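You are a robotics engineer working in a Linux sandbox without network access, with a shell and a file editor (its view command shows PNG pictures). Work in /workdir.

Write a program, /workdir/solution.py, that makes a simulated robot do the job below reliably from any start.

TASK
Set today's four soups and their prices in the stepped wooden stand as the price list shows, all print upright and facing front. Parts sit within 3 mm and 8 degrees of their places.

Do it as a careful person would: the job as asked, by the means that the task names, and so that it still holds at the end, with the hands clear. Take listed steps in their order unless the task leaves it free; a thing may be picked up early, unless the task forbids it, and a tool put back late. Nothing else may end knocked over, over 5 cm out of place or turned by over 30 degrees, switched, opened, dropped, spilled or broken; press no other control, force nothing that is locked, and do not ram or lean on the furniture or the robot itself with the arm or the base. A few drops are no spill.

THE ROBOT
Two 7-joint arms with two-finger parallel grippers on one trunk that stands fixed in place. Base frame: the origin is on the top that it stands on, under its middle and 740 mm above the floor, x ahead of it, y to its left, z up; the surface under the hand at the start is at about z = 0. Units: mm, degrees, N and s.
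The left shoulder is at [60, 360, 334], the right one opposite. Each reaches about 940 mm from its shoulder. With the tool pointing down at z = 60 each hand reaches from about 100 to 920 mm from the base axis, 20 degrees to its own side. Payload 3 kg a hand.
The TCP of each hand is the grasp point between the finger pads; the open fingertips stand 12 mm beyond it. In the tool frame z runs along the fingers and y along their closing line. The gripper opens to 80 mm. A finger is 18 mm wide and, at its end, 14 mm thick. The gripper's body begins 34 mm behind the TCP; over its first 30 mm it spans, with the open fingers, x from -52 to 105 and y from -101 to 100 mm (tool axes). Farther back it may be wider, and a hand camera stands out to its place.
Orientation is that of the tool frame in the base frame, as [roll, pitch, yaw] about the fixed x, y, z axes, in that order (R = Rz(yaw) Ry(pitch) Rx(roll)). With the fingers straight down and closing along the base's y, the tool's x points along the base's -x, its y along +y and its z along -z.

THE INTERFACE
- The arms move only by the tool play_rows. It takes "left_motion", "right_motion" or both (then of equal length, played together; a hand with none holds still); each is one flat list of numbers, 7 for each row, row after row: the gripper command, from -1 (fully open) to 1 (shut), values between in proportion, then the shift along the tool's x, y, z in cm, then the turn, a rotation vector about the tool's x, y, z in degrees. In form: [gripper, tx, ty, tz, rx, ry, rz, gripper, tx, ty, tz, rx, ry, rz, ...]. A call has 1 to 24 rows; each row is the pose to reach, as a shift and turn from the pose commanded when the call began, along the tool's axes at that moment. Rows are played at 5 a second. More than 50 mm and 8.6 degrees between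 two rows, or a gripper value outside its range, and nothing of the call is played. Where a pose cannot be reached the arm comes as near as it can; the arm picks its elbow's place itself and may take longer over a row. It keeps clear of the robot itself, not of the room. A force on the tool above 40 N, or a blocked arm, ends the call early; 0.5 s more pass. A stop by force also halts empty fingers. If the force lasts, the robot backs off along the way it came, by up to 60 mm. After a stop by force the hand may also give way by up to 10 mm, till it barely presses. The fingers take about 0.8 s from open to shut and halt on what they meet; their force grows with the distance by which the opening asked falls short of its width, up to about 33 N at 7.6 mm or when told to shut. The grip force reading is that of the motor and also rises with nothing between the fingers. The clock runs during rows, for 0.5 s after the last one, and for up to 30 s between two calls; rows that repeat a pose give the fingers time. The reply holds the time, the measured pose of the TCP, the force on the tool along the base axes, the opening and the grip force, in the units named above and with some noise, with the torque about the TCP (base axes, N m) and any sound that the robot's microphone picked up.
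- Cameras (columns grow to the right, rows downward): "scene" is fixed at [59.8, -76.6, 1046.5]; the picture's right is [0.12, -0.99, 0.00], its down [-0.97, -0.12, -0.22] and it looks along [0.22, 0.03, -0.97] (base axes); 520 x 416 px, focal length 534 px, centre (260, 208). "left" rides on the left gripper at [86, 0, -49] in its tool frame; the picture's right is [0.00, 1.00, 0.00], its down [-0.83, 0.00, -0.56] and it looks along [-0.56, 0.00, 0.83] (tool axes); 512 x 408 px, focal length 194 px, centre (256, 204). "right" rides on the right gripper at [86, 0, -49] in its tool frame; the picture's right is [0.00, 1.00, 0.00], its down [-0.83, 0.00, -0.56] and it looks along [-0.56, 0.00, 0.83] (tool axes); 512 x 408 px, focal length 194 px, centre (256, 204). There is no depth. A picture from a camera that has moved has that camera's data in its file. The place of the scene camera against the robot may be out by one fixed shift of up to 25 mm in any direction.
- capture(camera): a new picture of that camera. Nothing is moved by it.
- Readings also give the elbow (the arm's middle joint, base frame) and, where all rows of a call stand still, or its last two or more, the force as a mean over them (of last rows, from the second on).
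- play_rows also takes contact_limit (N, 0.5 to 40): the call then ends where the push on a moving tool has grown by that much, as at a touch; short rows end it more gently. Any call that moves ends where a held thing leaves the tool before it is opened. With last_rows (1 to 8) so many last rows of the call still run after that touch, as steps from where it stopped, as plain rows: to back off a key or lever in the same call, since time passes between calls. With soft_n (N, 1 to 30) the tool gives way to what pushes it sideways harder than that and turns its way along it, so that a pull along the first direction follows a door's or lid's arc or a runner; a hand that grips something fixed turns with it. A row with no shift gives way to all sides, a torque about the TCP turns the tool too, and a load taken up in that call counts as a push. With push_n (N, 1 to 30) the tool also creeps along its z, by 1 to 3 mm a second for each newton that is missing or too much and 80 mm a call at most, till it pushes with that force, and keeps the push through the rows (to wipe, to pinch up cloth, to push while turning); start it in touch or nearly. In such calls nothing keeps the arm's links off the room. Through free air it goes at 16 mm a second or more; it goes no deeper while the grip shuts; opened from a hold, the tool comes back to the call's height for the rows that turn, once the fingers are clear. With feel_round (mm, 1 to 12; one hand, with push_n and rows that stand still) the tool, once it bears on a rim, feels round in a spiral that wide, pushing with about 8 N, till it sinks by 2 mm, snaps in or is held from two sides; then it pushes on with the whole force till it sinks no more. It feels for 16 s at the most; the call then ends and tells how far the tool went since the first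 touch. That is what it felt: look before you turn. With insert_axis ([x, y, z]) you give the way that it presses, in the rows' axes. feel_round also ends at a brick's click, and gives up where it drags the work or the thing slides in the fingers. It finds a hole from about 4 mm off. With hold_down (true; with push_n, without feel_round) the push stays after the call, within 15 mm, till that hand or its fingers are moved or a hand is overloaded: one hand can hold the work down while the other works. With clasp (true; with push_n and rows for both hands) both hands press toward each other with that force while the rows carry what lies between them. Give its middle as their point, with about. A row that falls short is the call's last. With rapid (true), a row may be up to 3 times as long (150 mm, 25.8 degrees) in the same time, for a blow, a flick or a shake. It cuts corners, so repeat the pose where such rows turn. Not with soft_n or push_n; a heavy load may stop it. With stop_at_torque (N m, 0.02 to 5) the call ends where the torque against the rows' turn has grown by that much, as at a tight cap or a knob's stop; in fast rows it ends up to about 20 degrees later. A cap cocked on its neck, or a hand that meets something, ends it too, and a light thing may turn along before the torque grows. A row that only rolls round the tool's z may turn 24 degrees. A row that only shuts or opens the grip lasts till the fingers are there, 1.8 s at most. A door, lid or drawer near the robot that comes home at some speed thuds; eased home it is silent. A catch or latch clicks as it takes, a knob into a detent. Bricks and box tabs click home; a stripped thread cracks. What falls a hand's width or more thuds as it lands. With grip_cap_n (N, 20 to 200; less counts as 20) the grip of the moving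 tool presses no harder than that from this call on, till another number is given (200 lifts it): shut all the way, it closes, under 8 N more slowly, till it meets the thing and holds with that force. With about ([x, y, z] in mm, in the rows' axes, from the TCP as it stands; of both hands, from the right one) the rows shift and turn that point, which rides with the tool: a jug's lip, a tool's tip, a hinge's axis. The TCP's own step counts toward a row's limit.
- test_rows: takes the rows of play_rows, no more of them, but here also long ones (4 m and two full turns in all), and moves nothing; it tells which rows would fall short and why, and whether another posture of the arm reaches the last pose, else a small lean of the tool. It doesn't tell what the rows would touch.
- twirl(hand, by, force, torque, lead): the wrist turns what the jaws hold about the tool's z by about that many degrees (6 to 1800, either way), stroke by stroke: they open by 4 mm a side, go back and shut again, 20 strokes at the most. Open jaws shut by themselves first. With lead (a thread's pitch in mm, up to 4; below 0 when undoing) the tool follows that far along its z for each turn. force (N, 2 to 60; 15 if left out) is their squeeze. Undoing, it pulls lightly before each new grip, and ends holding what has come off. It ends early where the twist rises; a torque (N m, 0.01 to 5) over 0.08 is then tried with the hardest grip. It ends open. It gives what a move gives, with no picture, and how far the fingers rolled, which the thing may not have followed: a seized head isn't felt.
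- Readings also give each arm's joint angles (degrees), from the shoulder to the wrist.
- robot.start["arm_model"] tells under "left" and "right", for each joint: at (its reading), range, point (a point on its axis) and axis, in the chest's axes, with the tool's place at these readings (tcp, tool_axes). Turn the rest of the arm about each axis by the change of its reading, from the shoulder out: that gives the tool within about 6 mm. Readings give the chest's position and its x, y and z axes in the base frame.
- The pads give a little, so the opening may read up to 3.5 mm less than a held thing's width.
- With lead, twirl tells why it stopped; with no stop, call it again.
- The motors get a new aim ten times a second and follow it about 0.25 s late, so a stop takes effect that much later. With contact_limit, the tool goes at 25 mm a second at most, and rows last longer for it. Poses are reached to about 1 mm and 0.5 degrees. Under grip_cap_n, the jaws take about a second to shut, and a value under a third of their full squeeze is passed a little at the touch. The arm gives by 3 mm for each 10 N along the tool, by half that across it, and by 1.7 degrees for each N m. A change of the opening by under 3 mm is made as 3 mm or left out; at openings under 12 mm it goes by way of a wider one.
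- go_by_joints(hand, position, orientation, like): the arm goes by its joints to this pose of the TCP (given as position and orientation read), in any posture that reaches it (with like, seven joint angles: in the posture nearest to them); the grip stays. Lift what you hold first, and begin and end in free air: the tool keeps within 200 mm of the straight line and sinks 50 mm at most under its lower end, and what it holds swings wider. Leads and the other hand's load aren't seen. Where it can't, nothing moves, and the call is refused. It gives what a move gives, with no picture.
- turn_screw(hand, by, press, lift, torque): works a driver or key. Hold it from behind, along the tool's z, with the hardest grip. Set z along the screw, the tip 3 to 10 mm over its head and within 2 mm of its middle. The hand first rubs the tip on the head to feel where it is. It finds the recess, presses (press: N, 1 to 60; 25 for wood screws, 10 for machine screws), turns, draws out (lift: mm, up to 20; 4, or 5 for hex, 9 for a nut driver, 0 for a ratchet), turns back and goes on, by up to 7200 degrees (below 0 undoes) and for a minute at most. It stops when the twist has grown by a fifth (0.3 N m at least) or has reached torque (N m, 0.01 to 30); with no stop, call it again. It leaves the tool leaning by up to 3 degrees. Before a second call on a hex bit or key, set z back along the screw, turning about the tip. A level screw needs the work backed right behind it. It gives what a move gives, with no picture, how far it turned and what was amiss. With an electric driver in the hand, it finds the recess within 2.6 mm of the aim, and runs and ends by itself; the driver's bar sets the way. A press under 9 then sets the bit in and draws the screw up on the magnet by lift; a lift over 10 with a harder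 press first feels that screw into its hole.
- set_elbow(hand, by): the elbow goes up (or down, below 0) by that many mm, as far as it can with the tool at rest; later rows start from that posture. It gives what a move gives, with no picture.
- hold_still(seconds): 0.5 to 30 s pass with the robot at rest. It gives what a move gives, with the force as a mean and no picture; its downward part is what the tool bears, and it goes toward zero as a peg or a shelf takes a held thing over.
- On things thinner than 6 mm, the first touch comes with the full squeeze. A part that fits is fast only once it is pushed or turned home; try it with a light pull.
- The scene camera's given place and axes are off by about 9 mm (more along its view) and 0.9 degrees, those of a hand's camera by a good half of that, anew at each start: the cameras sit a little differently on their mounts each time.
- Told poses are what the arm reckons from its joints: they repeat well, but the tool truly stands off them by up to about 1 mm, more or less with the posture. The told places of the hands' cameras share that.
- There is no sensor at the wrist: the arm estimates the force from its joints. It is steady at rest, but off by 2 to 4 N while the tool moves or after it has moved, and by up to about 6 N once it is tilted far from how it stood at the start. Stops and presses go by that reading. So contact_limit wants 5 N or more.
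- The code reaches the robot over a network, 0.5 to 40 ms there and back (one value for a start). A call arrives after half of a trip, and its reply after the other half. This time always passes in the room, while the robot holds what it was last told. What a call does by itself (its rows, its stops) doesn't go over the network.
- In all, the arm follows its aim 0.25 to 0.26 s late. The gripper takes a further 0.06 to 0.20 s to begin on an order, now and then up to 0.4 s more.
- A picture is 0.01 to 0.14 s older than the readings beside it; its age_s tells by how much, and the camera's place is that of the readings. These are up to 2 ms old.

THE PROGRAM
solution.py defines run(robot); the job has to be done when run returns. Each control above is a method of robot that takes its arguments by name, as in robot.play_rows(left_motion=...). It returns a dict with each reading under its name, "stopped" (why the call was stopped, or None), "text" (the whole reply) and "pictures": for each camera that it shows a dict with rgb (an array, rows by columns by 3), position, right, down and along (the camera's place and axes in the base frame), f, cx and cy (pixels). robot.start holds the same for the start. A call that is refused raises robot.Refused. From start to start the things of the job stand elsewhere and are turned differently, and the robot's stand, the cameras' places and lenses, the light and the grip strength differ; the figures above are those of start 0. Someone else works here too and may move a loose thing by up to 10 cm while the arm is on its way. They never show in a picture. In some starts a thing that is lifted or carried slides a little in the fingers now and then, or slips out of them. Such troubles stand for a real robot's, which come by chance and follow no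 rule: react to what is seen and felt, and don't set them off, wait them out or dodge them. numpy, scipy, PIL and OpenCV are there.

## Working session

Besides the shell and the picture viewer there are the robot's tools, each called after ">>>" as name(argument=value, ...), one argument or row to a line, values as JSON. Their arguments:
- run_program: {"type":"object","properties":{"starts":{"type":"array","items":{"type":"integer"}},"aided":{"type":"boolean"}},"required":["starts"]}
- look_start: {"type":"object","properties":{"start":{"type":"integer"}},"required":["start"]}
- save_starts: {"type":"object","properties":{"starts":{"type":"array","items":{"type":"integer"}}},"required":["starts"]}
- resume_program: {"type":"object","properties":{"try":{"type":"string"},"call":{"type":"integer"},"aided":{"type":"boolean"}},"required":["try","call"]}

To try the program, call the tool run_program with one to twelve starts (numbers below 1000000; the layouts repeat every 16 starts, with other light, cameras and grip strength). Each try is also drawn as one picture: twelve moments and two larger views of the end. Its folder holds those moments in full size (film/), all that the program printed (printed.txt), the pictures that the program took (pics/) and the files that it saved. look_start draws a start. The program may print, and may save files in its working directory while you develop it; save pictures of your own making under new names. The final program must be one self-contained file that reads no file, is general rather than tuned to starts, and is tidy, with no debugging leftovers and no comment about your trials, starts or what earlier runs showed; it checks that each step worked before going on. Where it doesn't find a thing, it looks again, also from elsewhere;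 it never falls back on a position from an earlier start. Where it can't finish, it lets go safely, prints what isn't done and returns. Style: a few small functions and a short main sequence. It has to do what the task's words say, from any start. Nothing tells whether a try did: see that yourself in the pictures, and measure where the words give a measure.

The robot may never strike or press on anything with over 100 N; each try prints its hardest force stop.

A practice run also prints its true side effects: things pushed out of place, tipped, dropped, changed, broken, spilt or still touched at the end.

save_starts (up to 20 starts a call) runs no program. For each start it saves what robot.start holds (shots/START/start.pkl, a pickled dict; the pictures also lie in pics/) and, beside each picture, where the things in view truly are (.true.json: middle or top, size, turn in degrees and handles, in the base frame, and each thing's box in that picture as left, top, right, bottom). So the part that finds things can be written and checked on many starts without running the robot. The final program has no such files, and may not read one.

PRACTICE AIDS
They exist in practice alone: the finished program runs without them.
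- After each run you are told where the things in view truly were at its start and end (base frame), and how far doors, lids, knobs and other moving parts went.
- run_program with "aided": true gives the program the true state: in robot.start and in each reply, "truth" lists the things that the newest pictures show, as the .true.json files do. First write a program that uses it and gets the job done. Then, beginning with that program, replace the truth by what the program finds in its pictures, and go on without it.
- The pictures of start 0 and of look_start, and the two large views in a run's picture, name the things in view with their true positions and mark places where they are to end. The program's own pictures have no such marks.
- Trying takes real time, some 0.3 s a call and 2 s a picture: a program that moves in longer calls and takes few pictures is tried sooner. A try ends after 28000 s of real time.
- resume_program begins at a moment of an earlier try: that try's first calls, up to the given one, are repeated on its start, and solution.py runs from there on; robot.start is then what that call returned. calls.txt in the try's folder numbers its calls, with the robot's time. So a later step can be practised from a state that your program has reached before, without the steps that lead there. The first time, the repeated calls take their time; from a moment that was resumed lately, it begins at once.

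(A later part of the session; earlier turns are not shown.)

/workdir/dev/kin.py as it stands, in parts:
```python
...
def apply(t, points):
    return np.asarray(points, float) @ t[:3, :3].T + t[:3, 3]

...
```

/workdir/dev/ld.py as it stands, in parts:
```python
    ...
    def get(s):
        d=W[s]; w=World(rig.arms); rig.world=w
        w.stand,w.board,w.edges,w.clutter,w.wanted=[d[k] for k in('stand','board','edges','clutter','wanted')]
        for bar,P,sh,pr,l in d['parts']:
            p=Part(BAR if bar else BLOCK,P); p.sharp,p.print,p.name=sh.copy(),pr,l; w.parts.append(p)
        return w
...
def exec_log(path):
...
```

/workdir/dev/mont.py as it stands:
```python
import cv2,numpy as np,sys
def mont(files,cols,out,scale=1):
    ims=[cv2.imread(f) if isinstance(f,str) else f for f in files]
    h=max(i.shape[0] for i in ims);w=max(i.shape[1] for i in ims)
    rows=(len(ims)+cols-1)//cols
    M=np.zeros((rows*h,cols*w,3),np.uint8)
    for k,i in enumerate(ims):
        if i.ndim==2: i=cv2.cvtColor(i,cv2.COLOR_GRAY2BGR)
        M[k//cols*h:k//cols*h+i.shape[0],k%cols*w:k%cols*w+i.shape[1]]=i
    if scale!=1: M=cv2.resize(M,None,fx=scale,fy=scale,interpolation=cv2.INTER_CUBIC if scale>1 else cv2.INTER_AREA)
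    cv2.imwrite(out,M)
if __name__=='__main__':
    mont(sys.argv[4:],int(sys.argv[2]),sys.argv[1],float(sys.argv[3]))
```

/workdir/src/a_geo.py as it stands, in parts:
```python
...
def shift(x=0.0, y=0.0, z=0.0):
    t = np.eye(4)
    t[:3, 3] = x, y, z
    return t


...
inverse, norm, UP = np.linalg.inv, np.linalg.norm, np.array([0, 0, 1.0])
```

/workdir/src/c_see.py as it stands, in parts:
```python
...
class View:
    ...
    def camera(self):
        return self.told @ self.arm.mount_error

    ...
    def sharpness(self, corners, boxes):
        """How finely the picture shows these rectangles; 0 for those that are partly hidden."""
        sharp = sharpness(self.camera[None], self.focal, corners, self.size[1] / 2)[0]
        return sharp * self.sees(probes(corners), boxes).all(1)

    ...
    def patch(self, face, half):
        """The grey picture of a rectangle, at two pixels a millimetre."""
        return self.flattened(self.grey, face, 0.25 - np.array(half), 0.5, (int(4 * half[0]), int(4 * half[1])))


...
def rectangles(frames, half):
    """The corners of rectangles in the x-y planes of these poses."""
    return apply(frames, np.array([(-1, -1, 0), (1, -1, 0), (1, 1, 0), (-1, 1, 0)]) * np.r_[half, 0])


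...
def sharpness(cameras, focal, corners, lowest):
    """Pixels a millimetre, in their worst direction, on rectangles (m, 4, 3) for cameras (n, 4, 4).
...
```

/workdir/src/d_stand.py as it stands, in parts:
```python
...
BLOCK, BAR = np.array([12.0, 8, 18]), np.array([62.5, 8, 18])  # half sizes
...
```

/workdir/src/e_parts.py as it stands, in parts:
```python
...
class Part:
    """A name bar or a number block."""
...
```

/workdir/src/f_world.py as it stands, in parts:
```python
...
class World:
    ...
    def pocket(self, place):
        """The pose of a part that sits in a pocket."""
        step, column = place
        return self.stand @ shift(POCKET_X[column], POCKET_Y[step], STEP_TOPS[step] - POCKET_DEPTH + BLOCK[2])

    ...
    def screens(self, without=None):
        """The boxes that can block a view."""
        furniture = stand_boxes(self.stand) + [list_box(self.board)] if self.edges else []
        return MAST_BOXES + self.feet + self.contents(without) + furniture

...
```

View /tmp/a.png

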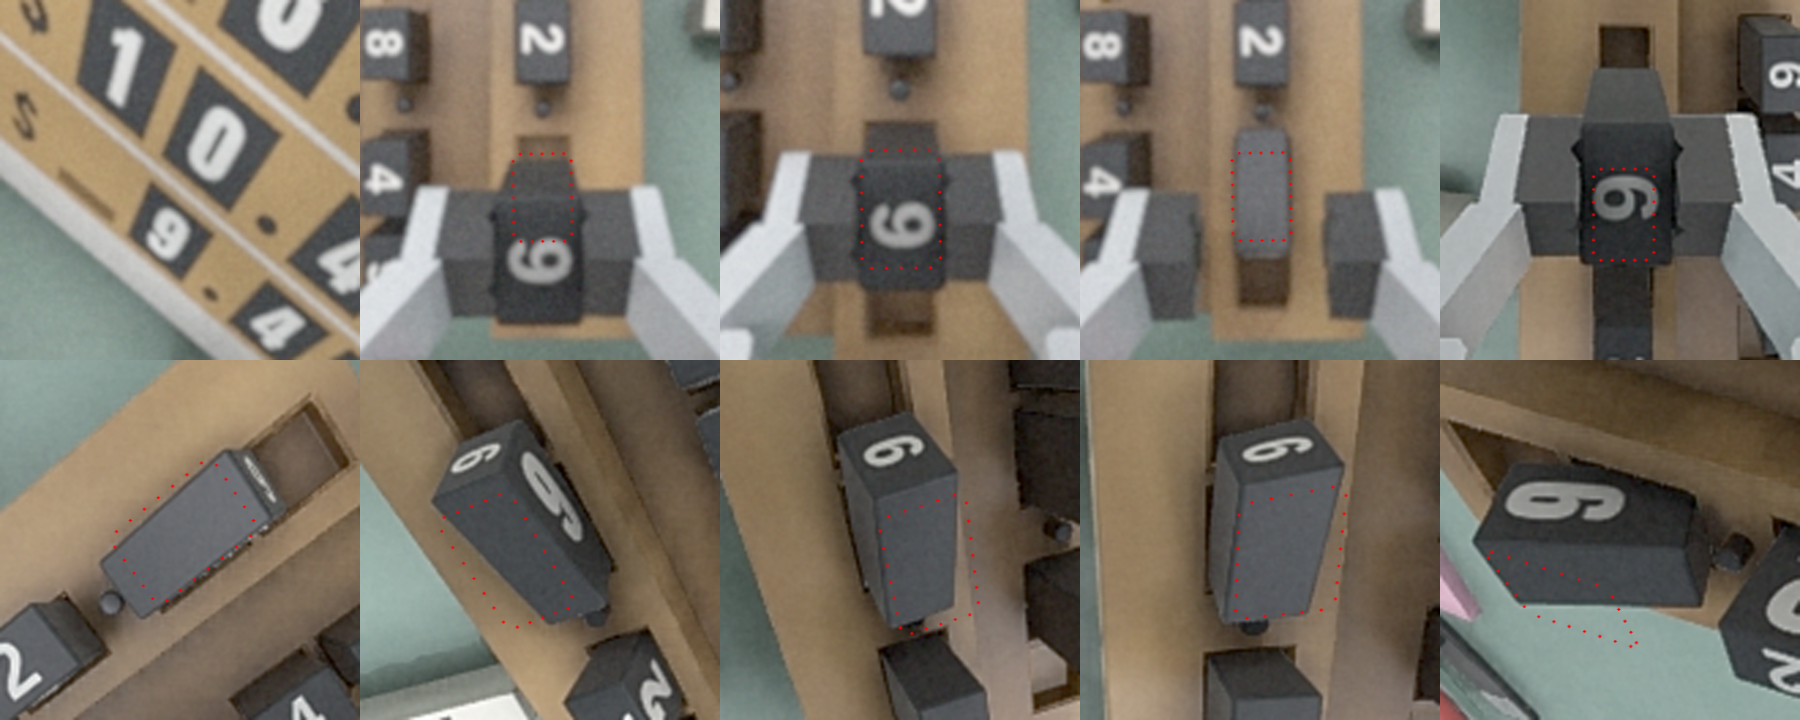

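```bash
cd /workdir/dev; python - <<'E'
import glob,re,ast,numpy as np
np.set_printoptions(suppress=True,linewidth=170)
R={'bar':[],'block':[]}
for f in sorted(glob.glob('/workdir/runs/03[2-8]_start*/notes.txt')):
    cur=None
    for l in open(f):
        t=l.split()
        if len(t)<4: continue
        if t[3]=='==': cur=[]; R['bar' if ', 0)' in l else 'block'].append((f[14:26],cur))
        if t[3] in('insert','felt','wiggled') and cur is not None: cur.append((t[3],ast.literal_eval(re.findall(r'\[.*?\]',l)[0])[:3]))
for k,v in R.items():
    v=[x for x in v if x[1]]
    print(k,len(v),'final height pct',np.percentile([x[1][-1][1][2] for x in v],[0,5,50,95,99,100]))
    print(' no feel',np.sort([x[1][0][1][2] for x in v if 'felt' not in dict(x[1])])[-8:])
    for x in v:
        if 'felt' in dict(x[1]): print('  ',x)
E
grep -n -A14 "^def ink" ../src/*.py | cut -c1-190 | head -40; grep -n -A12 "def push_down" ../src/g_rig.py
```

```text
bar 171 final height pct [-1.3  -0.6  -0.2   0.45  2.12 13.6 ]
 no feel [0.3 0.3 0.4 0.5 0.5 0.9 1.  1.1]
   ('032_start113', [('insert', [0.1, 0.0, 8.5]), ('felt', [-1.3, -0.5, 0.2]), ('wiggled', [-1.9, 0.2, -0.2])])
   ('032_start113', [('insert', [-0.1, -0.1, 7.8]), ('felt', [-0.8, 0.6, -0.3]), ('wiggled', [-0.5, 0.9, -0.4])])
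   ('032_start113', [('insert', [-0.3, 0.2, 13.5]), ('felt', [-0.0, -0.9, 13.6]), ('wiggled', [-0.6, -0.6, 13.6])])
   ('032_start115', [('insert', [0.0, 0.6, 3.3]), ('felt', [-2.1, 1.3, 0.3]), ('wiggled', [-2.4, 1.3, -0.0])])
   ('032_start115', [('insert', [-0.3, 0.2, 7.5]), ('felt', [-1.1, 0.3, -0.4]), ('wiggled', [-1.8, 0.5, -0.5])])
   ('032_start117', [('insert', [0.2, 0.3, 7.0]), ('felt', [-0.8, 0.8, -0.8]), ('wiggled', [-0.8, 1.1, -0.9])])
   ('032_start119', [('insert', [-0.3, -0.3, 7.8]), ('felt', [0.4, 0.6, -0.1]), ('wiggled', [0.1, 0.2, -0.3])])
   ('032_start119', [('insert', [-0.2, 0.3, 7.8]), ('felt', [0.7, 0.5, 0.2]), ('wiggled', [0.2, 0.2, 0.2])])
   ('032_start119', [('insert', [-0.7, -0.6, 7.9]), ('felt', [0.2, -0.8, -0.2]), ('wiggled', [0.0, -0.9, -0.2])])
   ('032_start120', [('insert', [-0.9, 0.4, 8.5]), ('felt', [-0.2, -4.6, -0.7]), ('wiggled', [-0.5, -4.1, -0.7])])
   ('032_start120', [('insert', [0.3, -0.8, 7.6]), ('felt', [0.2, -1.8, 0.2]), ('wiggled', [-0.1, -1.6, 0.0])])
   ('032_start120', [('insert', [0.7, -0.5, 8.3]), ('felt', [0.3, -1.9, -0.3]), ('wiggled', [-0.8, -1.6, -0.5])])
   ('032_start120', [('insert', [0.1, 1.0, 8.7]), ('felt', [-0.4, -1.2, 4.0]), ('wiggled', [-1.2, -1.2, 1.3])])
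   ('032_start121', [('insert', [0.3, -0.3, 8.1]), ('felt', [1.6, 0.5, 0.1]), ('wiggled', [0.7, 0.3, -0.2])])
   ('032_start121', [('insert', [0.2, 0.2, 7.3]), ('felt', [1.0, 0.2, -0.1]), ('wiggled', [0.7, 0.0, -0.2])])
   ('032_start121', [('insert', [0.2, 0.0, 9.0]), ('felt', [-0.8, -1.5, -0.2]), ('wiggled', [-1.5, -1.6, -0.5])])
   ('032_start123', [('insert', [0.0, 0.9, 7.2]), ('felt', [-0.9, 0.8, -0.3]), ('wiggled', [-0.8, 0.8, -0.5])])
   ('032_start124', [('insert', [-0.3, 0.7, 8.0]), ('felt', [-1.5, 1.3, -0.2]), ('wiggled', [-1.3, 1.6, -0.2])])
   ('032_start125', [('insert', [0.5, -1.0, 8.9]), ('felt', [0.6, 1.0, -0.3]), ('wiggled', [0.5, 0.8, -0.4])])
   ('032_start125', [('insert', [0.2, 0.4, 7.9]), ('felt', [-0.2, 1.1, -0.4]), ('wiggled', [-1.0, 0.9, -0.4])])
   ('032_start125', [('insert', [0.3, 0.4, 8.1]), ('felt', [0.5, 0.5, -0.2]), ('wiggled', [0.2, 0.3, -0.4])])
   ('032_start127', [('insert', [-0.4, -0.0, 8.6]), ('felt', [-0.9, 2.1, -0.4]), ('wiggled', [-1.1, 2.3, -0.5])])
   ('032_start127', [('insert', [-0.2, 0.1, 6.7]), ('felt', [-1.9, 0.8, -0.4]), ('wiggled', [-2.0, 1.0, -0.6])])
   ('032_start127', [('insert', [-0.2, 0.2, 7.8]), ('felt', [-1.0, 0.6, -0.1]), ('wiggled', [-1.0, 1.1, -0.2])])
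   ('033_start128', [('insert', [-0.4, -0.0, 8.6]), ('felt', [1.1, 1.7, -0.1]), ('wiggled', [0.7, 1.2, -0.4])])
   ('033_start130', [('insert', [-0.0, 0.6, 8.5]), ('felt', [-0.8, 2.5, -0.4]), ('wiggled', [-0.9, 2.5, -0.5])])
   ('033_start130', [('insert', [0.0, 0.3, 8.5]), ('felt', [1.4, -0.2, 0.2]), ('wiggled', [1.5, 0.1, 0.1])])
   ('033_start132', [('insert', [-1.0, -0.1, 8.9]), ('felt', [2.3, 1.6, -0.1]), ('wiggled', [1.6, 1.6, -0.2])])
   ('033_start134', [('insert', [-0.4, 0.2, 8.6]), ('felt', [-1.7, 0.3, 3.5]), ('wiggled', [-1.5, 0.3, 3.1])])
   ('033_start134', [('insert', [-1.0, 0.2, 5.4]), ('felt', [-1.5, 0.3, 0.1]), ('wiggled', [-1.5, 0.8, -0.0])])
   ('033_start138', [('insert', [-0.4, -0.4, 7.0]), ('felt', [1.2, 0.0, -0.5]), ('wiggled', [0.2, -0.4, -0.6])])
   ('033_start141', [('insert', [0.5, 0.7, 8.0]), ('felt', [0.7, 0.9, -0.2]), ('wiggled', [0.6, 0.7, -0.3])])
   ('033_start142', [('insert', [0.3, -0.0, 7.9]), ('felt', [-0.3, 0.2, -0.3]), ('wiggled', [-0.2, 0.7, -0.4])])
   ('034_start137', [('insert', [0.8, -0.2, 7.1]), ('felt', [1.2, 0.4, -0.1]), ('wiggled', [0.8, -0.1, -0.3])])
   ('034_start145', [('insert', [-0.1, 0.2, 6.9]), ('felt', [-1.4, 0.4, -0.1]), ('wiggled', [-0.4, 0.7, -0.2])])
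   ('034_start148', [('insert', [-0.1, 0.1, 8.3]), ('felt', [0.5, 0.8, -0.2]), ('wiggled', [0.2, 0.6, -0.2])])
   ('034_start149', [('insert', [-0.2, -1.0, 9.2]), ('felt', [-0.3, 0.5, -0.2]), ('wiggled', [-0.3, 0.2, -0.2])])
   ('034_start149', [('insert', [-0.3, 0.8, 7.6]), ('felt', [-1.2, 0.6, -0.2]), ('wiggled', [-1.3, 0.5, -0.3])])
   ('034_start149', [('insert', [-0.1, -0.2, 8.3]), ('felt', [0.3, 0.4, 0.3]), ('wiggled', [0.4, 0.1, 0.1])])
   ('034_start151', [('insert', [-0.1, -0.1, 8.6]), ('felt', [1.5, 0.3, -0.1]), ('wiggled', [0.8, 0.2, -0.1])])
   ('034_start151', [('insert', [-0.3, -0.2, 7.8]), ('felt', [-0.3, 0.6, 0.1]), ('wiggled', [-0.2, -0.1, -0.0])])
   ('034_start151', [('insert', [0.3, -0.9, 8.3]), ('felt', [0.9, 1.5, 1.5]), ('wiggled', [1.0, 1.5, 0.9])])
   ('034_start152', [('insert', [-0.3, 0.3, 7.6]), ('felt', [0.4, 0.6, -0.0]), ('wiggled', [0.0, 1.0, -0.0])])
   ('034_start152', [('insert', [0.1, 0.3, 7.5]), ('felt', [-0.9, -0.7, -0.2]), ('wiggled', [-0.9, -0.3, -0.2])])
   ('035_start153', [('insert', [0.1, -0.5, 8.8]), ('felt', [-0.2, 2.1, -0.2]), ('wiggled', [-0.6, 1.8, -0.2])])
   ('035_start153', [('insert', [-0.2, -0.6, 9.3]), ('felt', [0.1, 1.6, 0.2]), ('wiggled', [-0.3, 1.5, 0.2])])
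   ('035_start153', [('insert', [0.5, 0.8, 8.5]), ('felt', [1.1, 1.7, 0.1]), ('wiggled', [0.6, 1.5, 0.1])])
   ('035_start157', [('insert', [0.3, -0.7, 4.5]), ('felt', [-0.2, -1.5, -0.7]), ('wiggled', [-0.3, -1.5, -0.9])])
   ('035_start167', [('insert', [0.9, -0.1, 7.1]), ('felt', [1.7, -0.0, -0.3]), ('wiggled', [0.9, -0.3, -0.6])])
   ('035_start167', [('insert', [0.3, 0.5, 7.7]), ('felt', [-0.3, 0.7, 0.2]), ('wiggled', [-0.5, 0.6, 0.0])])
   ('035_start169', [('insert', [-0.2, -0.3, 7.7]), ('felt', [1.0, -0.6, -0.4]), ('wiggled', [0.4, -0.9, -0.6])])
   ('035_start169', [('insert', [0.2, -0.9, 7.6]), ('felt', [1.2, -1.2, -0.2]), ('wiggled', [0.1, -1.2, -0.3])])
   ('036_start155', [('insert', [-0.0, 0.1, 8.7]), ('felt', [0.8, 1.4, -0.1]), ('wiggled', [0.9, 1.1, -0.2])])
   ('037_start145', [('insert', [0.1, 0.7, 7.3]), ('felt', [-0.2, 0.9, -0.2]), ('wiggled', [-0.2, 0.8, -0.3])])
   ('037_start145', [('insert', [0.1, 0.4, 7.8]), ('felt', [-1.8, -0.1, -0.3]), ('wiggled', [-1.4, 0.7, -0.6])])
   ('037_start155', [('insert', [-0.3, -0.0, 9.0]), ('felt', [0.0, 1.2, 0.0]), ('wiggled', [0.2, 1.2, -0.1])])
   ('038_start172', [('insert', [0.0, 0.1, 7.5]), ('felt', [-1.2, 0.8, -0.4]), ('wiggled', [-1.2, 1.3, -0.4])])
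   ('038_start172', [('insert', [-0.1, -0.5, 7.5]), ('felt', [-1.7, -0.9, 0.3]), ('wiggled', [-2.4, -1.0, 0.6])])
   ('038_start174', [('insert', [-0.4, 0.6, 7.3]), ('felt', [1.0, 0.4, -0.8]), ('wiggled', [0.2, 0.3, -0.9])])
   ('038_start178', [('insert', [-0.1, 0.4, 7.8]), ('felt', [0.5, -0.3, -0.1]), ('wiggled', [0.2, -0.2, -0.2])])
   ('038_start181', [('insert', [0.3, -0.4, 8.1]), ('felt', [-1.3, 1.4, 0.1]), ('wiggled', [-1.6, 0.2, -0.3])])
   ('038_start182', [('insert', [-0.3, -0.3, 8.0]), ('felt', [1.5, 0.3, 0.2]), ('wiggled', [2.3, 0.5, 0.5])])
   ('038_start184', [('insert', [-0.7, -0.0, 7.5]), ('felt', [1.2, 2.0, 2.1]), ('wiggled', [-2.0, 2.5, 1.7])])
   ('038_start184', [('insert', [-0.6, -0.1, 8.2]), ('felt', [1.6, -1.1, -0.0]), ('wiggled', [0.3, -1.3, -0.8])])
block 620 final height pct [-2.6   -0.7   -0.1    0.505  4.891 15.   ]
 no feel [1.1 1.1 1.2 1.3 1.3 1.3 1.3 1.8]
   ('032_start113', [('insert', [0.3, 0.2, 6.6]), ('felt', [0.6, -0.7, -0.3])])
   ('032_start113', [('insert', [0.2, -0.3, 8.0]), ('felt', [-0.6, -0.9, -0.3])])
   ('032_start113', [('insert', [0.2, -0.4, 7.8]), ('felt', [-1.0, -0.7, 0.2])])
   ('032_start115', [('insert', [-0.0, 0.1, 6.2]), ('felt', [-0.2, 0.3, -1.4])])
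   ('032_start115', [('insert', [-0.7, 0.8, 8.5]), ('felt', [-1.6, -0.0, 0.1])])
   ('032_start115', [('insert', [0.3, 0.1, 14.7]), ('felt', [0.4, -1.9, 15.0])])
   ('032_start115', [('insert', [-0.2, -0.2, 7.7]), ('felt', [-0.6, -0.6, -0.4])])
   ('032_start115', [('insert', [0.7, -0.1, 9.0]), ('felt', [2.1, -0.6, -0.4])])
   ('032_start115', [('insert', [1.2, 0.7, 8.2]), ('felt', [2.4, -0.2, -0.0])])
   ('032_start117', [('insert', [-0.1, -0.4, 8.2]), ('felt', [0.2, -0.2, -0.1])])
   ('032_start117', [('insert', [0.7, -0.1, 8.3]), ('felt', [0.2, 0.1, 0.2])])
   ('032_start117', [('insert', [0.3, 1.0, 7.7]), ('felt', [1.8, -0.7, -0.3])])
   ('032_start117', [('insert', [-0.1, 0.1, 7.8]), ('felt', [-0.0, -0.0, 0.0])])
   ('032_start119', [('insert', [-0.1, 0.0, 8.2]), ('felt', [1.5, -0.4, 0.0])])
   ('032_start119', [('insert', [-0.4, -0.5, 7.7]), ('felt', [0.4, -0.0, -0.4])])
   ('032_start119', [('insert', [0.5, 0.1, 7.8]), ('felt', [-0.9, 0.3, -0.3])])
   ('032_start119', [('insert', [-0.2, -0.4, 8.2]), ('felt', [0.7, 0.4, -0.1])])
   ('032_start120', [('insert', [0.1, -0.4, 7.7]), ('felt', [1.1, -1.1, 0.2])])
   ('032_start120', [('insert', [0.3, -0.7, 7.9]), ('felt', [0.3, -1.2, 0.0])])
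   ('032_start120', [('insert', [0.6, 0.6, 8.9]), ('felt', [1.1, -2.1, -0.2])])
   ('032_start120', [('insert', [0.4, 0.2, 8.9]), ('felt', [-1.2, -1.3, 4.0])])
   ('032_start120', [('insert', [0.2, -0.3, 8.0]), ('felt', [-1.2, -0.7, -0.1])])
   ('032_start120', [('insert', [0.1, 0.3, 9.2]), ('felt', [2.2, -1.3, 0.1])])
   ('032_start120', [('insert', [-0.4, 0.2, 8.7]), ('felt', [0.0, -0.8, -0.0])])
   ('032_start120', [('insert', [0.4, -0.1, 9.2]), ('felt', [1.5, -1.8, 0.0])])
   ('032_start120', [('insert', [1.2, 0.7, 8.7]), ('felt', [0.9, -2.1, -0.3])])
   ('032_start120', [('insert', [0.3, 0.6, 9.0]), ('felt', [1.0, -2.0, -0.1])])
   ('032_start120', [('insert', [0.2, 0.0, 7.2]), ('felt', [-0.2, -0.3, -0.4])])
   ('032_start120', [('insert', [-0.3, 0.4, 8.3]), ('felt', [0.4, -0.5, 0.2])])
   ('032_start121', [('insert', [0.7, -0.5, 8.7]), ('felt', [0.2, 1.9, -0.2])])
   ('032_start121', [('insert', [0.3, 0.1, 7.7]), ('felt', [1.3, -0.1, 0.3])])
   ('032_start121', [('insert', [0.4, -0.3, 7.4]), ('felt', [1.2, 1.2, -0.5])])
   ('032_start121', [('insert', [-0.3, -0.4, 8.2]), ('felt', [-0.9, -0.7, 0.0])])
   ('032_start121', [('insert', [0.7, -1.0, 9.0]), ('felt', [1.0, 1.5, 0.0])])
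   ('032_start121', [('insert', [-0.1, -0.2, 8.5]), ('felt', [-0.7, -0.1, 0.2])])
   ('032_start123', [('insert', [0.7, -0.2, 8.1]), ('felt', [-0.4, -1.5, -0.1])])
   ('032_start123', [('insert', [0.1, -0.4, 8.0]), ('felt', [-0.7, -0.4, 0.1])])
   ('032_start123', [('insert', [-0.1, 0.7, 8.7]), ('felt', [0.8, -1.4, -0.2])])
   ('032_start123', [('insert', [0.2, -0.1, 7.9]), ('felt', [0.9, -1.1, -0.2])])
   ('032_start123', [('insert', [0.3, 0.6, 8.1]), ('felt', [0.9, -0.3, -0.6])])
   ('032_start123', [('insert', [0.4, -0.3, 7.9]), ('felt', [0.8, -0.9, 0.0])])
   ('032_start123', [('insert', [0.3, -0.1, 8.5]), ('felt', [-0.4, 0.5, -0.3])])
   ('032_start124', [('insert', [0.0, 0.6, 9.4]), ('felt', [-0.6, 1.3, 1.4])])
   ('032_start124', [('insert', [0.0, 0.1, 7.9]), ('felt', [-0.5, 0.6, 0.0])])
   ('032_start124', [('insert', [0.0, -0.3, 8.8]), ('felt', [1.1, 0.4, -0.2])])
   ('032_start124', [('insert', [-0.6, 0.8, 7.8]), ('felt', [-0.6, 0.5, -0.1])])
   ('032_start124', [('insert', [-1.5, -0.5, 9.0]), ('felt', [-2.2, -0.9, 0.3])])
   ('032_start125', [('insert', [0.6, 0.0, 7.8]), ('felt', [0.4, 0.5, 0.2])])
   ('032_start125', [('insert', [0.3, 0.3, 7.9]), ('felt', [0.6, 1.3, -0.2])])
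   ('032_start125', [('insert', [0.9, 0.6, 8.8]), ('felt', [1.6, 0.8, 0.7])])
   ('032_start125', [('insert', [0.3, 0.1, 8.2]), ('felt', [0.4, 0.4, 0.1])])
   ('032_start125', [('insert', [-0.1, -0.1, 7.5]), ('felt', [0.9, 1.4, -0.2])])
   ('032_start125', [('insert', [-0.1, -0.1, 7.6]), ('felt', [-0.5, -0.2, -0.5])])
   ('032_start125', [('insert', [0.5, 0.1, 7.4]), ('felt', [-0.7, 0.5, -0.2])])
   ('032_start127', [('insert', [-0.2, 0.6, 8.1]), ('felt', [0.6, 0.9, -0.3])])
   ('032_start127', [('insert', [0.2, -0.4, 8.9]), ('felt', [-1.0, 1.0, -0.2])])
   ('032_start127', [('insert', [-0.4, 0.2, 8.8]), ('felt', [-0.5, -0.4, -2.6])])
   ('033_start128', [('insert', [-0.1, -0.6, 7.9]), ('felt', [-0.4, 0.1, -0.3])])
   ('033_start128', [('insert', [-0.4, 0.2, 7.9]), ('felt', [-1.7, -0.3, -0.3])])
   ('033_start128', [('insert', [0.5, -0.3, 8.5]), ('felt', [1.2, 0.5, 1.0])])
   ('033_start128', [('insert', [0.6, 0.1, 8.0]), ('felt', [1.1, -0.3, -0.0])])
   ('033_start128', [('insert', [0.4, 0.1, 7.7]), ('felt', [0.6, 1.3, 0.0])])
   ('033_start128', [('insert', [-0.0, 0.1, 7.6]), ('felt', [1.0, 0.6, -0.5])])
   ('033_start128', [('insert', [-0.1, -0.3, 8.7]), ('felt', [1.2, 0.8, 0.0])])
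   ('033_start128', [('insert', [0.4, 0.3, 8.1]), ('felt', [0.2, -0.4, 0.0])])
   ('033_start128', [('insert', [0.7, -0.0, 8.4]), ('felt', [-1.3, 0.4, -0.7])])
   ('033_start130', [('insert', [-0.1, 0.8, 8.8]), ('felt', [1.5, -1.1, 0.0])])
   ('033_start130', [('insert', [-0.5, 0.8, 7.4]), ('felt', [-0.6, 1.0, -0.5])])
   ('033_start130', [('insert', [0.8, -0.1, 7.5]), ('felt', [2.1, -1.0, -0.1])])
   ('033_start130', [('insert', [0.0, -0.2, 7.7]), ('felt', [1.1, 0.7, 0.0])])
   ('033_start130', [('insert', [-0.1, 0.6, 8.4]), ('felt', [-1.5, 0.9, 0.4])])
   ('033_start130', [('insert', [-0.1, 0.5, 8.6]), ('felt', [-1.0, 0.6, -0.2])])
   ('033_start130', [('insert', [0.8, -0.2, 7.4]), ('felt', [1.2, -0.5, -0.1])])
   ('033_start130', [('insert', [0.9, 0.4, 8.2]), ('felt', [1.7, -0.0, -0.2])])
   ('033_start132', [('insert', [0.6, 0.0, 8.1]), ('felt', [0.9, 1.2, -0.2])])
   ('033_start134', [('insert', [-0.0, -0.2, 9.1]), ('felt', [5.8, -7.3, 8.9])])
   ('033_start134', [('insert', [-0.0, -0.2, 5.0]), ('felt', [0.3, -0.0, -1.3])])
   ('033_start134', [('insert', [-0.4, 0.7, 8.6]), ('felt', [1.6, 0.4, -0.5])])
   ('033_start134', [('insert', [0.1, 0.6, 7.9]), ('felt', [0.3, 0.5, 0.1])])
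   ('033_start134', [('insert', [-0.8, -0.5, 7.9]), ('felt', [-1.1, -0.6, -0.1])])
   ('033_start134', [('insert', [1.1, 0.6, 8.3]), ('felt', [1.4, -0.0, 0.1])])
   ('033_start138', [('insert', [-0.0, -0.3, 14.0]), ('felt', [2.6, 0.9, 14.2])])
   ('033_start138', [('insert', [-0.2, -0.0, 8.1]), ('felt', [-1.0, 0.2, -0.2])])
   ('033_start138', [('insert', [-0.1, -0.1, 7.8]), ('felt', [-0.1, 0.1, -0.5])])
   ('033_start138', [('insert', [0.5, -0.5, 8.0]), ('felt', [-0.3, 0.4, -0.2])])
   ('033_start141', [('insert', [0.0, -0.2, 8.1]), ('felt', [-0.4, -0.6, -0.2])])
   ('033_start142', [('insert', [-0.2, -0.2, 8.1]), ('felt', [-0.5, 0.6, -0.1])])
   ('033_start142', [('insert', [0.6, 0.5, 8.1]), ('felt', [0.2, 0.7, -0.0])])
   ('033_start142', [('insert', [-0.0, 0.3, 8.7]), ('felt', [-0.9, 0.4, -0.0])])
   ('033_start142', [('insert', [-0.5, 0.1, 8.7]), ('felt', [1.0, -0.6, 7.6])])
   ('033_start142', [('insert', [0.4, 0.2, 8.7]), ('felt', [0.7, -0.6, -0.0])])
   ('033_start142', [('insert', [0.0, -0.2, 8.6]), ('felt', [-0.7, -1.0, 0.3])])
   ('033_start142', [('insert', [-0.3, -0.2, 7.4]), ('felt', [2.9, -0.2, -1.1])])
   ('033_start142', [('insert', [-0.4, 0.9, 8.2]), ('felt', [0.6, 1.5, 0.3])])
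   ('034_start137', [('insert', [0.4, -0.3, 8.1]), ('felt', [0.7, -0.3, -0.5])])
   ('034_start143', [('insert', [0.1, 0.1, 7.9]), ('felt', [-0.4, -0.5, 0.0])])
   ('034_start143', [('insert', [-0.7, -0.1, 8.4]), ('felt', [-1.8, -0.2, -0.1])])
   ('034_start143', [('insert', [0.5, -0.6, 8.1]), ('felt', [1.4, -1.6, 0.3])])
   ('034_start143', [('insert', [0.7, -0.1, 7.7]), ('felt', [0.9, -1.0, -0.2])])
   ('034_start145', [('insert', [-0.1, 0.2, 7.6]), ('felt', [0.6, -0.1, 0.0])])
   ('034_start145', [('insert', [-0.0, 0.3, 7.9]), ('felt', [-0.4, 0.0, -0.3])])
   ('034_start145', [('insert', [0.2, 0.3, 7.9]), ('felt', [1.4, -0.1, -0.3])])
   ('034_start147', [('insert', [0.4, 0.1, 7.1]), ('felt', [-0.5, 0.8, 0.1])])
   ('034_start148', [('insert', [0.0, 0.1, 7.4]), ('felt', [-0.3, 0.1, 1.4])])
   ('034_start148', [('insert', [0.8, -0.4, 8.7]), ('felt', [-3.6, 0.0, 0.2])])
   ('034_start148', [('insert', [0.7, -0.1, 8.5]), ('felt', [-1.6, -0.5, -0.4])])
   ('034_start148', [('insert', [-0.5, -0.6, 8.3]), ('felt', [-1.1, -0.2, 0.2])])
   ('034_start149', [('insert', [0.1, -0.0, 8.6]), ('felt', [1.0, 0.5, 0.2])])
   ('034_start149', [('insert', [-0.2, 0.1, 7.9]), ('felt', [-0.2, 0.4, 0.2])])
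   ('034_start149', [('insert', [0.3, 0.7, 7.7]), ('felt', [-0.7, 1.5, -0.2])])
   ('034_start149', [('insert', [-0.2, 0.3, 8.2]), ('felt', [-0.6, 1.0, 0.1])])
   ('034_start149', [('insert', [0.3, 0.4, 8.3]), ('felt', [0.0, 0.7, -0.0])])
   ('034_start149', [('insert', [1.0, 0.1, 8.5]), ('felt', [-2.3, 0.9, -0.5])])
   ('034_start151', [('insert', [0.1, -0.5, 9.4]), ('felt', [-0.2, -2.5, 0.3])])
   ('034_start151', [('insert', [0.2, 0.1, 9.2]), ('felt', [0.1, -1.7, 0.2])])
   ('034_start151', [('insert', [0.4, -0.0, 7.8]), ('felt', [-0.2, -1.5, -0.9])])
   ('034_start151', [('insert', [0.6, 0.2, 9.1]), ('felt', [-0.7, -1.1, 0.1])])
   ('034_start151', [('insert', [-0.2, -0.0, 8.8]), ('felt', [-0.9, -0.4, 0.2])])
   ('034_start152', [('insert', [0.2, 0.5, 7.6]), ('felt', [0.3, 1.2, 0.4])])
   ('034_start152', [('insert', [0.6, 0.3, 9.0]), ('felt', [1.4, -0.1, 0.1])])
   ('035_start153', [('insert', [-0.0, -0.6, 8.6]), ('felt', [0.2, -0.0, 0.1])])
   ('035_start153', [('insert', [-0.2, 0.7, 8.3]), ('felt', [0.5, 1.2, 0.1])])
   ('035_start153', [('insert', [0.2, -0.3, 8.3]), ('felt', [-0.6, -0.5, -0.3])])
   ('035_start153', [('insert', [-0.2, -0.6, 8.3]), ('felt', [-1.0, -1.0, 0.2])])
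   ('035_start153', [('insert', [0.4, -0.3, 7.8]), ('felt', [1.2, -0.8, 0.7])])
   ('035_start153', [('insert', [0.1, 0.4, 8.1]), ('felt', [-0.1, 0.6, 0.0])])
   ('035_start153', [('insert', [1.1, 0.7, 7.9]), ('felt', [1.1, 1.4, -0.1])])
   ('035_start153', [('insert', [0.9, 0.2, 7.4]), ('felt', [0.5, 0.3, -0.3])])
   ('035_start153', [('insert', [0.6, 0.2, 8.3]), ('felt', [0.2, 1.2, -0.0])])
   ('035_start153', [('insert', [-0.2, 0.1, 7.9]), ('felt', [-1.0, -0.5, -0.7])])
   ('035_start155', [('insert', [0.2, 0.2, 7.7]), ('felt', [0.8, -0.4, -0.4])])
   ('035_start155', [('insert', [0.4, 0.6, 8.0]), ('felt', [-0.1, -0.2, -0.0])])
   ('035_start155', [('insert', [-0.4, -0.2, 7.8]), ('felt', [-0.4, 0.6, -0.1])])
   ('035_start155', [('insert', [0.5, -0.5, 8.2]), ('felt', [2.5, 0.3, -0.2])])
   ('035_start155', [('insert', [0.0, -0.4, 8.1]), ('felt', [0.2, -0.2, 0.0])])
   ('035_start157', [('insert', [-0.3, -0.5, 7.4]), ('felt', [-2.0, 0.0, -0.7])])
   ('035_start157', [('insert', [0.1, 0.0, 7.8]), ('felt', [-4.2, -0.1, -2.2])])
   ('035_start157', [('insert', [0.3, -0.7, 7.9]), ('felt', [0.8, -0.3, -0.3])])
   ('035_start157', [('insert', [0.6, -0.0, 7.4]), ('felt', [-0.3, 0.5, -0.8])])
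   ('035_start157', [('insert', [-0.4, -0.2, 7.4]), ('felt', [-0.4, 0.0, -1.2])])
   ('035_start167', [('insert', [-0.8, -0.4, 8.0]), ('felt', [-0.8, -0.1, -0.5])])
   ('035_start167', [('insert', [-0.5, -0.0, 7.6]), ('felt', [0.4, -0.1, -0.2])])
   ('035_start167', [('insert', [0.1, 0.2, 7.3]), ('felt', [0.9, -0.2, -0.1])])
   ('035_start167', [('insert', [0.4, 0.1, 3.3]), ('felt', [1.2, -0.3, 3.4])])
   ('035_start169', [('insert', [-0.4, -0.2, 8.0]), ('felt', [0.6, 1.2, -0.2])])
   ('035_start169', [('insert', [-0.2, -0.5, 7.4]), ('felt', [-1.1, -1.4, -0.2])])
   ('035_start169', [('insert', [0.1, -0.1, 7.7]), ('felt', [0.2, -0.3, -0.3])])
   ('035_start169', [('insert', [-0.1, -0.7, 7.7]), ('felt', [-0.4, -0.1, 0.0])])
   ('035_start169', [('insert', [0.7, -0.1, 9.1]), ('felt', [-1.0, 0.2, -0.1])])
   ('035_start169', [('insert', [0.3, -0.6, 8.1]), ('felt', [-1.9, -0.1, -0.3])])
   ('036_start145', [('insert', [-0.0, 0.2, 8.3]), ('felt', [2.1, -0.2, -1.2])])
   ('036_start145', [('insert', [0.5, -0.2, 8.6]), ('felt', [-1.1, 0.1, 0.1])])
   ('036_start145', [('insert', [0.2, 0.2, 8.3]), ('felt', [0.8, 0.1, -0.1])])
   ('036_start145', [('insert', [-0.2, 0.7, 7.9]), ('felt', [0.0, -0.5, 0.1])])
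   ('036_start147', [('insert', [-0.3, -0.1, 7.1]), ('felt', [0.9, -0.3, -0.5])])
   ('036_start147', [('insert', [1.0, -0.2, 8.1]), ('felt', [-2.5, -0.0, -0.2])])
   ('036_start147', [('insert', [-0.6, 0.7, 8.5]), ('felt', [-1.4, -0.3, -0.2])])
   ('036_start155', [('insert', [0.6, 0.0, 7.6]), ('felt', [1.1, -0.9, 0.0])])
   ('036_start155', [('insert', [-0.1, -0.1, 7.7]), ('felt', [-0.3, 0.6, -0.1])])
   ('036_start155', [('insert', [0.1, 0.0, 9.0]), ('felt', [2.4, -0.1, 0.1])])
   ('036_start155', [('insert', [0.4, 0.2, 7.1]), ('felt', [1.1, -1.2, 6.4])])
   ('036_start155', [('insert', [0.5, 0.6, 6.9]), ('felt', [1.1, -0.2, -1.5])])
   ('036_start155', [('insert', [-0.6, -0.4, 8.8]), ('felt', [2.1, 0.1, -0.2])])
   ('037_start145', [('insert', [-0.3, -0.4, 7.7]), ('felt', [-1.5, -0.0, -0.2])])
   ('037_start145', [('insert', [0.0, -0.3, 8.5]), ('felt', [-1.2, 0.4, 0.2])])
   ('037_start145', [('insert', [-0.0, -0.3, 8.3]), ('felt', [2.3, 0.0, -0.8])])
   ('037_start147', [('insert', [-0.5, -0.3, 7.5]), ('felt', [0.0, -1.2, 0.0])])
   ('037_start147', [('insert', [0.6, -0.3, 7.6]), ('felt', [0.0, 0.3, -0.5])])
   ('037_start147', [('insert', [-0.5, -0.0, 8.0]), ('felt', [-1.4, -0.7, -0.1])])
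   ('037_start155', [('insert', [0.1, 0.5, 7.8]), ('felt', [1.4, -0.5, -0.4])])
   ('037_start155', [('insert', [-0.5, -0.2, 7.9]), ('felt', [3.9, 0.0, -0.6])])
   ('037_start155', [('insert', [0.4, -0.4, 8.0]), ('felt', [0.1, 0.7, -0.4])])
   ('037_start155', [('insert', [-2.1, 0.4, 5.6]), ('felt', [-2.6, -0.2, 5.1])])
   ('037_start155', [('insert', [-0.4, 0.2, 8.0]), ('felt', [-0.5, -0.1, 0.0])])
   ('038_start171', [('insert', [0.3, 0.1, 8.0]), ('felt', [1.7, 0.1, -0.8])])
   ('038_start171', [('insert', [0.5, 0.0, 7.9]), ('felt', [-3.7, -0.1, -0.7])])
   ('038_start171', [('insert', [0.1, 0.6, 8.4]), ('felt', [-0.5, 0.2, -0.3])])
   ('038_start171', [('insert', [1.0, -0.3, 7.9]), ('felt', [0.9, 1.0, -0.5])])
   ('038_start171', [('insert', [-0.3, 0.2, 9.0]), ('felt', [1.3, -0.6, -0.2])])
   ('038_start171', [('insert', [-0.3, -0.4, 8.9]), ('felt', [5.8, 0.5, 3.0])])
   ('038_start171', [('insert', [-1.0, 0.1, 9.9]), ('felt', [-1.1, -0.8, 7.1])])
   ('038_start172', [('insert', [0.2, -0.2, 7.9]), ('felt', [-0.8, 0.3, -0.0])])
   ('038_start172', [('insert', [-0.4, -0.1, 7.9]), ('felt', [-0.0, 0.7, -0.3])])
   ('038_start172', [('insert', [0.5, 0.2, 8.2]), ('felt', [-0.2, 1.1, -0.1])])
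   ('038_start172', [('insert', [0.6, 0.6, 8.1]), ('felt', [0.1, 0.7, 0.0])])
   ('038_start172', [('insert', [0.5, 0.0, 9.9]), ('felt', [-1.9, 0.6, 1.0])])
   ('038_start174', [('insert', [0.6, -0.1, 7.8]), ('felt', [0.7, 0.1, -0.5])])
   ('038_start174', [('insert', [0.0, 0.1, 7.7]), ('felt', [0.9, 0.1, 0.0])])
   ('038_start176', [('insert', [0.2, 0.5, 8.8]), ('felt', [0.3, -0.7, -0.3])])
   ('038_start176', [('insert', [-0.5, -0.0, 7.4]), ('felt', [-1.1, -0.6, -0.3])])
   ('038_start176', [('insert', [-0.1, -0.3, 9.0]), ('felt', [1.2, -0.1, -0.2])])
   ('038_start178', [('insert', [0.0, 0.2, 7.9]), ('felt', [-1.1, -0.3, -0.7])])
   ('038_start178', [('insert', [0.3, 0.1, 7.5]), ('felt', [-0.6, -1.6, -0.5])])
   ('038_start178', [('insert', [0.2, 0.1, 7.8]), ('felt', [0.3, -1.0, -0.3])])
   ('038_start178', [('insert', [0.3, -0.1, 8.1]), ('felt', [0.2, -0.1, 0.3])])
   ('038_start178', [('insert', [-0.0, -0.0, 8.2]), ('felt', [-0.8, -0.3, -0.2])])
   ('038_start178', [('insert', [-0.8, -0.1, 7.9]), ('felt', [-0.8, -1.3, -0.1])])
   ('038_start181', [('insert', [-0.3, -0.0, 8.1]), ('felt', [-0.5, -0.5, -0.3])])
   ('038_start181', [('insert', [0.7, -0.2, 7.7]), ('felt', [-0.1, 0.2, 0.2])])
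   ('038_start181', [('insert', [-0.4, 0.1, 7.7]), ('felt', [-0.9, -0.8, 0.1])])
   ('038_start181', [('insert', [0.3, 0.4, 8.7]), ('felt', [-2.4, 0.6, -0.2])])
   ('038_start181', [('insert', [0.6, -0.8, 9.3]), ('felt', [-1.9, 0.5, 0.3])])
   ('038_start182', [('insert', [-0.5, -0.5, 8.8]), ('felt', [1.8, 1.3, -0.3])])
   ('038_start182', [('insert', [0.3, -0.4, 8.5]), ('felt', [1.0, 0.2, 0.0])])
   ('038_start182', [('insert', [-0.3, 0.6, 8.5]), ('felt', [0.6, 1.9, 0.1])])
   ('038_start182', [('insert', [-0.0, 0.2, 8.1]), ('felt', [0.4, -0.4, 0.3])])
   ('038_start182', [('insert', [0.4, -0.2, 8.5]), ('felt', [1.4, -0.6, -0.6])])
   ('038_start182', [('insert', [-0.2, -0.4, 8.2]), ('felt', [0.7, -0.8, -0.0])])
   ('038_start184', [('insert', [-0.0, -0.1, 8.9]), ('felt', [-3.4, -0.9, -0.1])])
   ('038_start184', [('insert', [-0.8, 0.8, 8.4]), ('felt', [-0.6, -2.1, -0.4])])
   ('038_start184', [('insert', [0.6, 0.6, 8.8]), ('felt', [-0.4, -1.8, -0.3])])
../src/d_stand.py:96:def ink(patch):
../src/d_stand.py-97-    """How much each pixel stands out of its row: dark for a name, bright for a digit."""
../src/d_stand.py-98-    ground = cv2.morphologyEx(patch, cv2.MORPH_CLOSE if is_name(patch) else cv2.MORPH_OPEN, np.ones((1, 61)))
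../src/d_stand.py-99-    return np.abs(patch - ground) / (ground if is_name(patch) else patch.max() + 0.15)
../src/d_stand.py-100-
../src/d_stand.py-101-
../src/d_stand.py-102-def extent(profile, gap):
../src/d_stand.py-103-    """The middle and the length of the longest stretch in which a profile is high, but for short gaps."""
../src/d_stand.py-104-    high = np.flatnonzero(profile >= 0.35 * np.percentile(profile, 95))
../src/d_stand.py-105-    run = max(np.split(high, np.flatnonzero(np.diff(high) > gap) + 1), key=len)
../src/d_stand.py-106-    return (run[0] + run[-1]) / 2, run[-1] - run[0] + 1
../src/d_stand.py-107-
../src/d_stand.py-108-
../src/d_stand.py-109-def glyph(inked):
../src/d_stand.py-110-    """Print cut out by its own middle and size, so that prints of any size can be compared."""
207:    def push_down(self, arm, shifts, **terms):
208-        """Press the tool down lightly while it goes through these shifts (base axes)."""
209-        axes = self.tool(arm)[:3, :3]
210-        rows = [value for step in shifts for value in (arm.command, *(step @ axes / 10).tolist(), 0, 0, 0)]
211-        self.call("play_rows", **{arm.name + "_motion": rows}, push_n=TOUCH, insert_axis=(-UP @ axes).tolist(), **terms)
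212-
213-    def can_slide(self, arm, goal):
214-        reply = self.robot.test_rows(**{arm.name + "_motion": self.rows(arm, goal, 30.0)})
215-        return "fall short" not in reply["text"]
216-
217-    def grip(self, arm, opening):
218-        arm.command = float(1 - opening / 40)
219-        self.call("play_rows", **{arm.name + "_motion": [arm.command, 0, 0, 0, 0, 0, 0] * 2})
```

```bash
cd /workdir/dev; cat > t142x.py <<'E'
from ld import *
import re,ast
# collect (views, seat) for each 'seated' note of blocks -> top patches
out=[]
for path in sorted(glob.glob('/workdir/runs/03[78]_start*')):
    d,rig,w,view=exec_log(path); cache={}
    for l in open(path+'/notes.txt'):
        t=l.split()
        if len(t)>3 and t[3]=='seated':
            n=int(t[1]); pos=np.array(ast.literal_eval(re.findall(r'\[.*?\]',l)[0])); k=int(t[7])
            if len(cache)>12: cache={}
            V=[cache.get(i) or cache.setdefault(i,view(i)) for i in range(n-k,n)] if k!=4 or 'last4' not in dir() or True else None
            if k==4:
                if int(t[0])!=lastT and not afterCircle: n4=n
                V=[cache.get(i) or cache.setdefault(i,view(i)) for i in range(n4-4,n4)]
            w.stand=V[-1].s['stand']; w.parts=[]
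            pl=min(w.wanted,key=lambda p:norm(w.pocket(p)[:3,3]-pos))
            afterCircle=k in(2,3,5) and prevk==4 and pl!=lastplace; lastT=int(t[0])
            if k==4: lastplace=V[-1].s['placed'][-1]
            prevk=k
            if pl[1]==0: continue
            w.stand=shift(*(pos-w.pocket(pl)[:3,3]))@w.stand
            w.placed={p:Part(BLOCK if p[1] else BAR,None) for p in V[-1].s['placed'] if p!=pl}
            top=w.pocket(pl)@shift(z=18); S=w.screens()
            out.append((path[-3:],int(t[0]),pl,k,[(v.sharpness(rectangles(top,(7,5))[None],S)[0],v.patch(top,(14,10)),apply(inverse(top),v.camera[:3,3])) for v in V]))
    del d,view,cache
pickle.dump(out,open('tops.pkl','wb')); print(len(out))
E
sed -i 's/^out=\[\]/out=[]; lastT=-1; afterCircle=False; prevk=0; lastplace=None/' t142x.py; time python t142x.py 2>&1 | tail -3
cat > t142.py <<'E'
from ld import *
T=pickle.load(open('tops.pkl','rb'))
def bad(s,t,pl): return (s in('145','147') and pl==(2,3)) or (s=='155' and pl==(2,3) and t<2700) or (s=='171' and pl==(3,3) and t<3400)
rng=np.random.default_rng(0)
B=[x for x in T if bad(*x[:3])]; G=[x for x in T if not bad(*x[:3])]
print(len(B),len(G))
rows=[]
for x in B[:8]+B[-16:-8]+[G[i] for i in rng.choice(len(G),32)]:
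    r=np.zeros((44,300),np.uint8)
    for j,(s,p,e) in enumerate(x[4]): r[:40,j*58:j*58+56]=np.clip(p*130,0,255)*(1 if s else .4)
    rows.append(r)
cv2.imwrite('/tmp/a.png',cv2.resize(np.hstack([np.vstack(rows[i:i+16]) for i in(0,16,32)]),None,fx=1.5,fy=1.5))
E
python t142.py
```

```text
600
30 570
real	0m51.841s
user	1m13.683s
sys	0m3.745s
```

View /tmp/a.png

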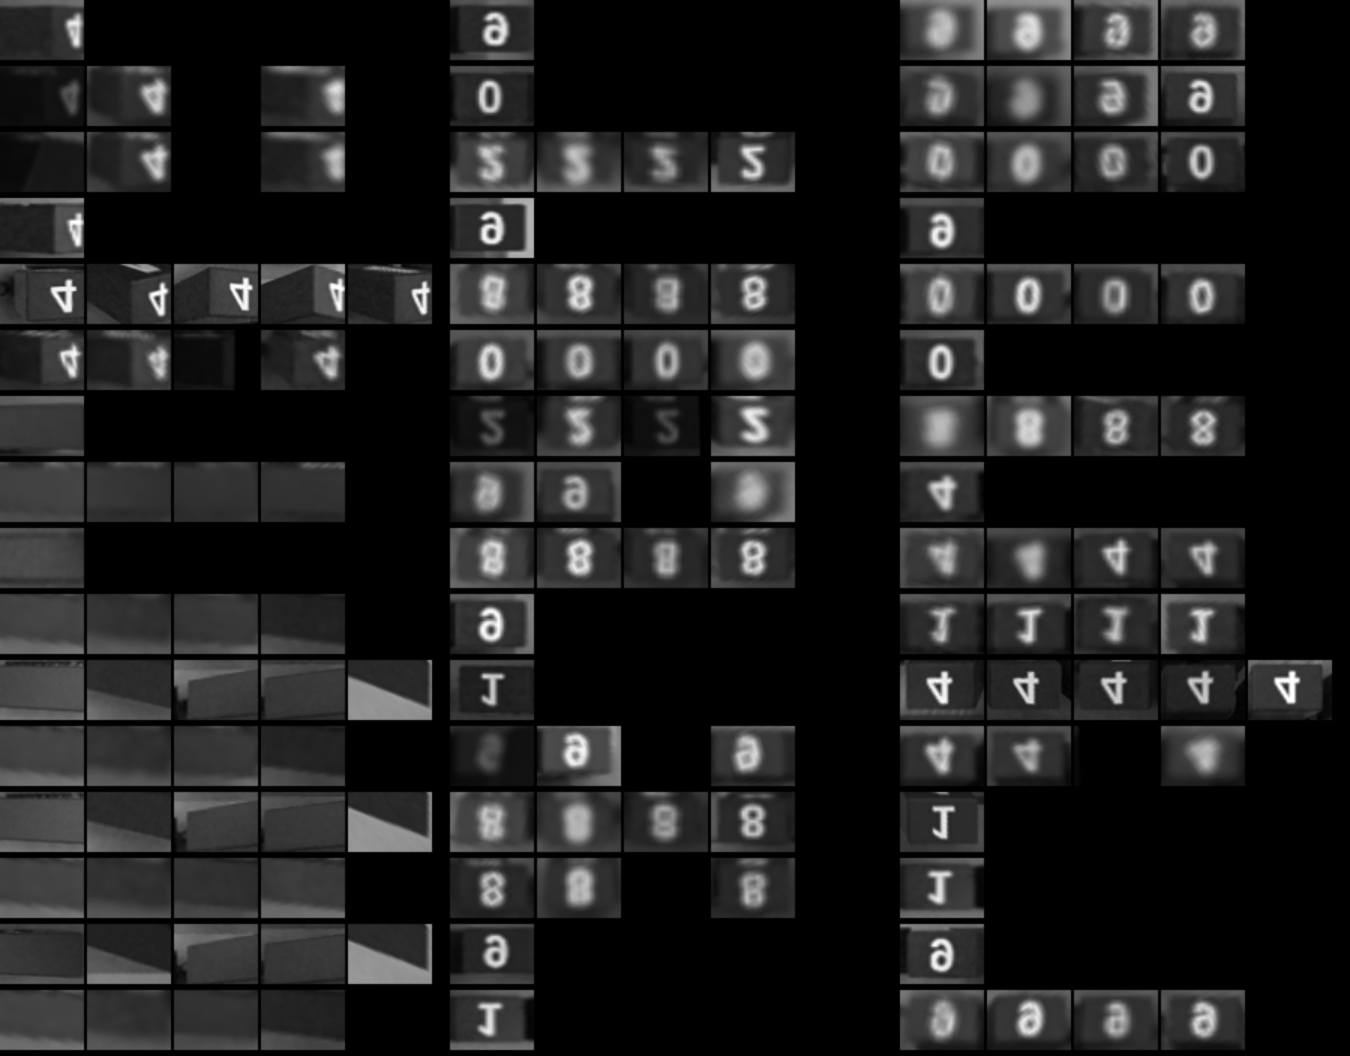

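```bash
cd /workdir/dev; cat >> t142.py <<'E'
def score(x):
    r=[]
    for s,p,e in x[4]:
        if s:
            a,b,c=[q.mean() for q in np.hsplit(p[10:30,10:46],3)]
            r.append(b/max(a,c))
    return np.median(r) if r else np.nan
for k in(1,4,5):
    g=np.array([score(x) for x in G if x[3]==k]); print(k,len(g),'unseen',np.isnan(g).sum(),'good',np.sort(g)[:6],'bad',np.sort([score(x) for x in B if x[3]==k])[-5:])
E
python t142.py
```

```text
30 570
1 152 unseen 0 good [1.63 1.64 1.72 1.81 1.84 1.91] bad [0.45 0.59 0.99 1.  ]
4 401 unseen 0 good [1.06 1.07 1.13 1.18 1.19 1.19] bad [0.99 0.99 0.99 1.   1.  ]
5 17 unseen 0 good [1.46 1.48 1.64 1.81 1.98 2.09] bad [0.93 0.93 0.93 0.94 0.95]
```

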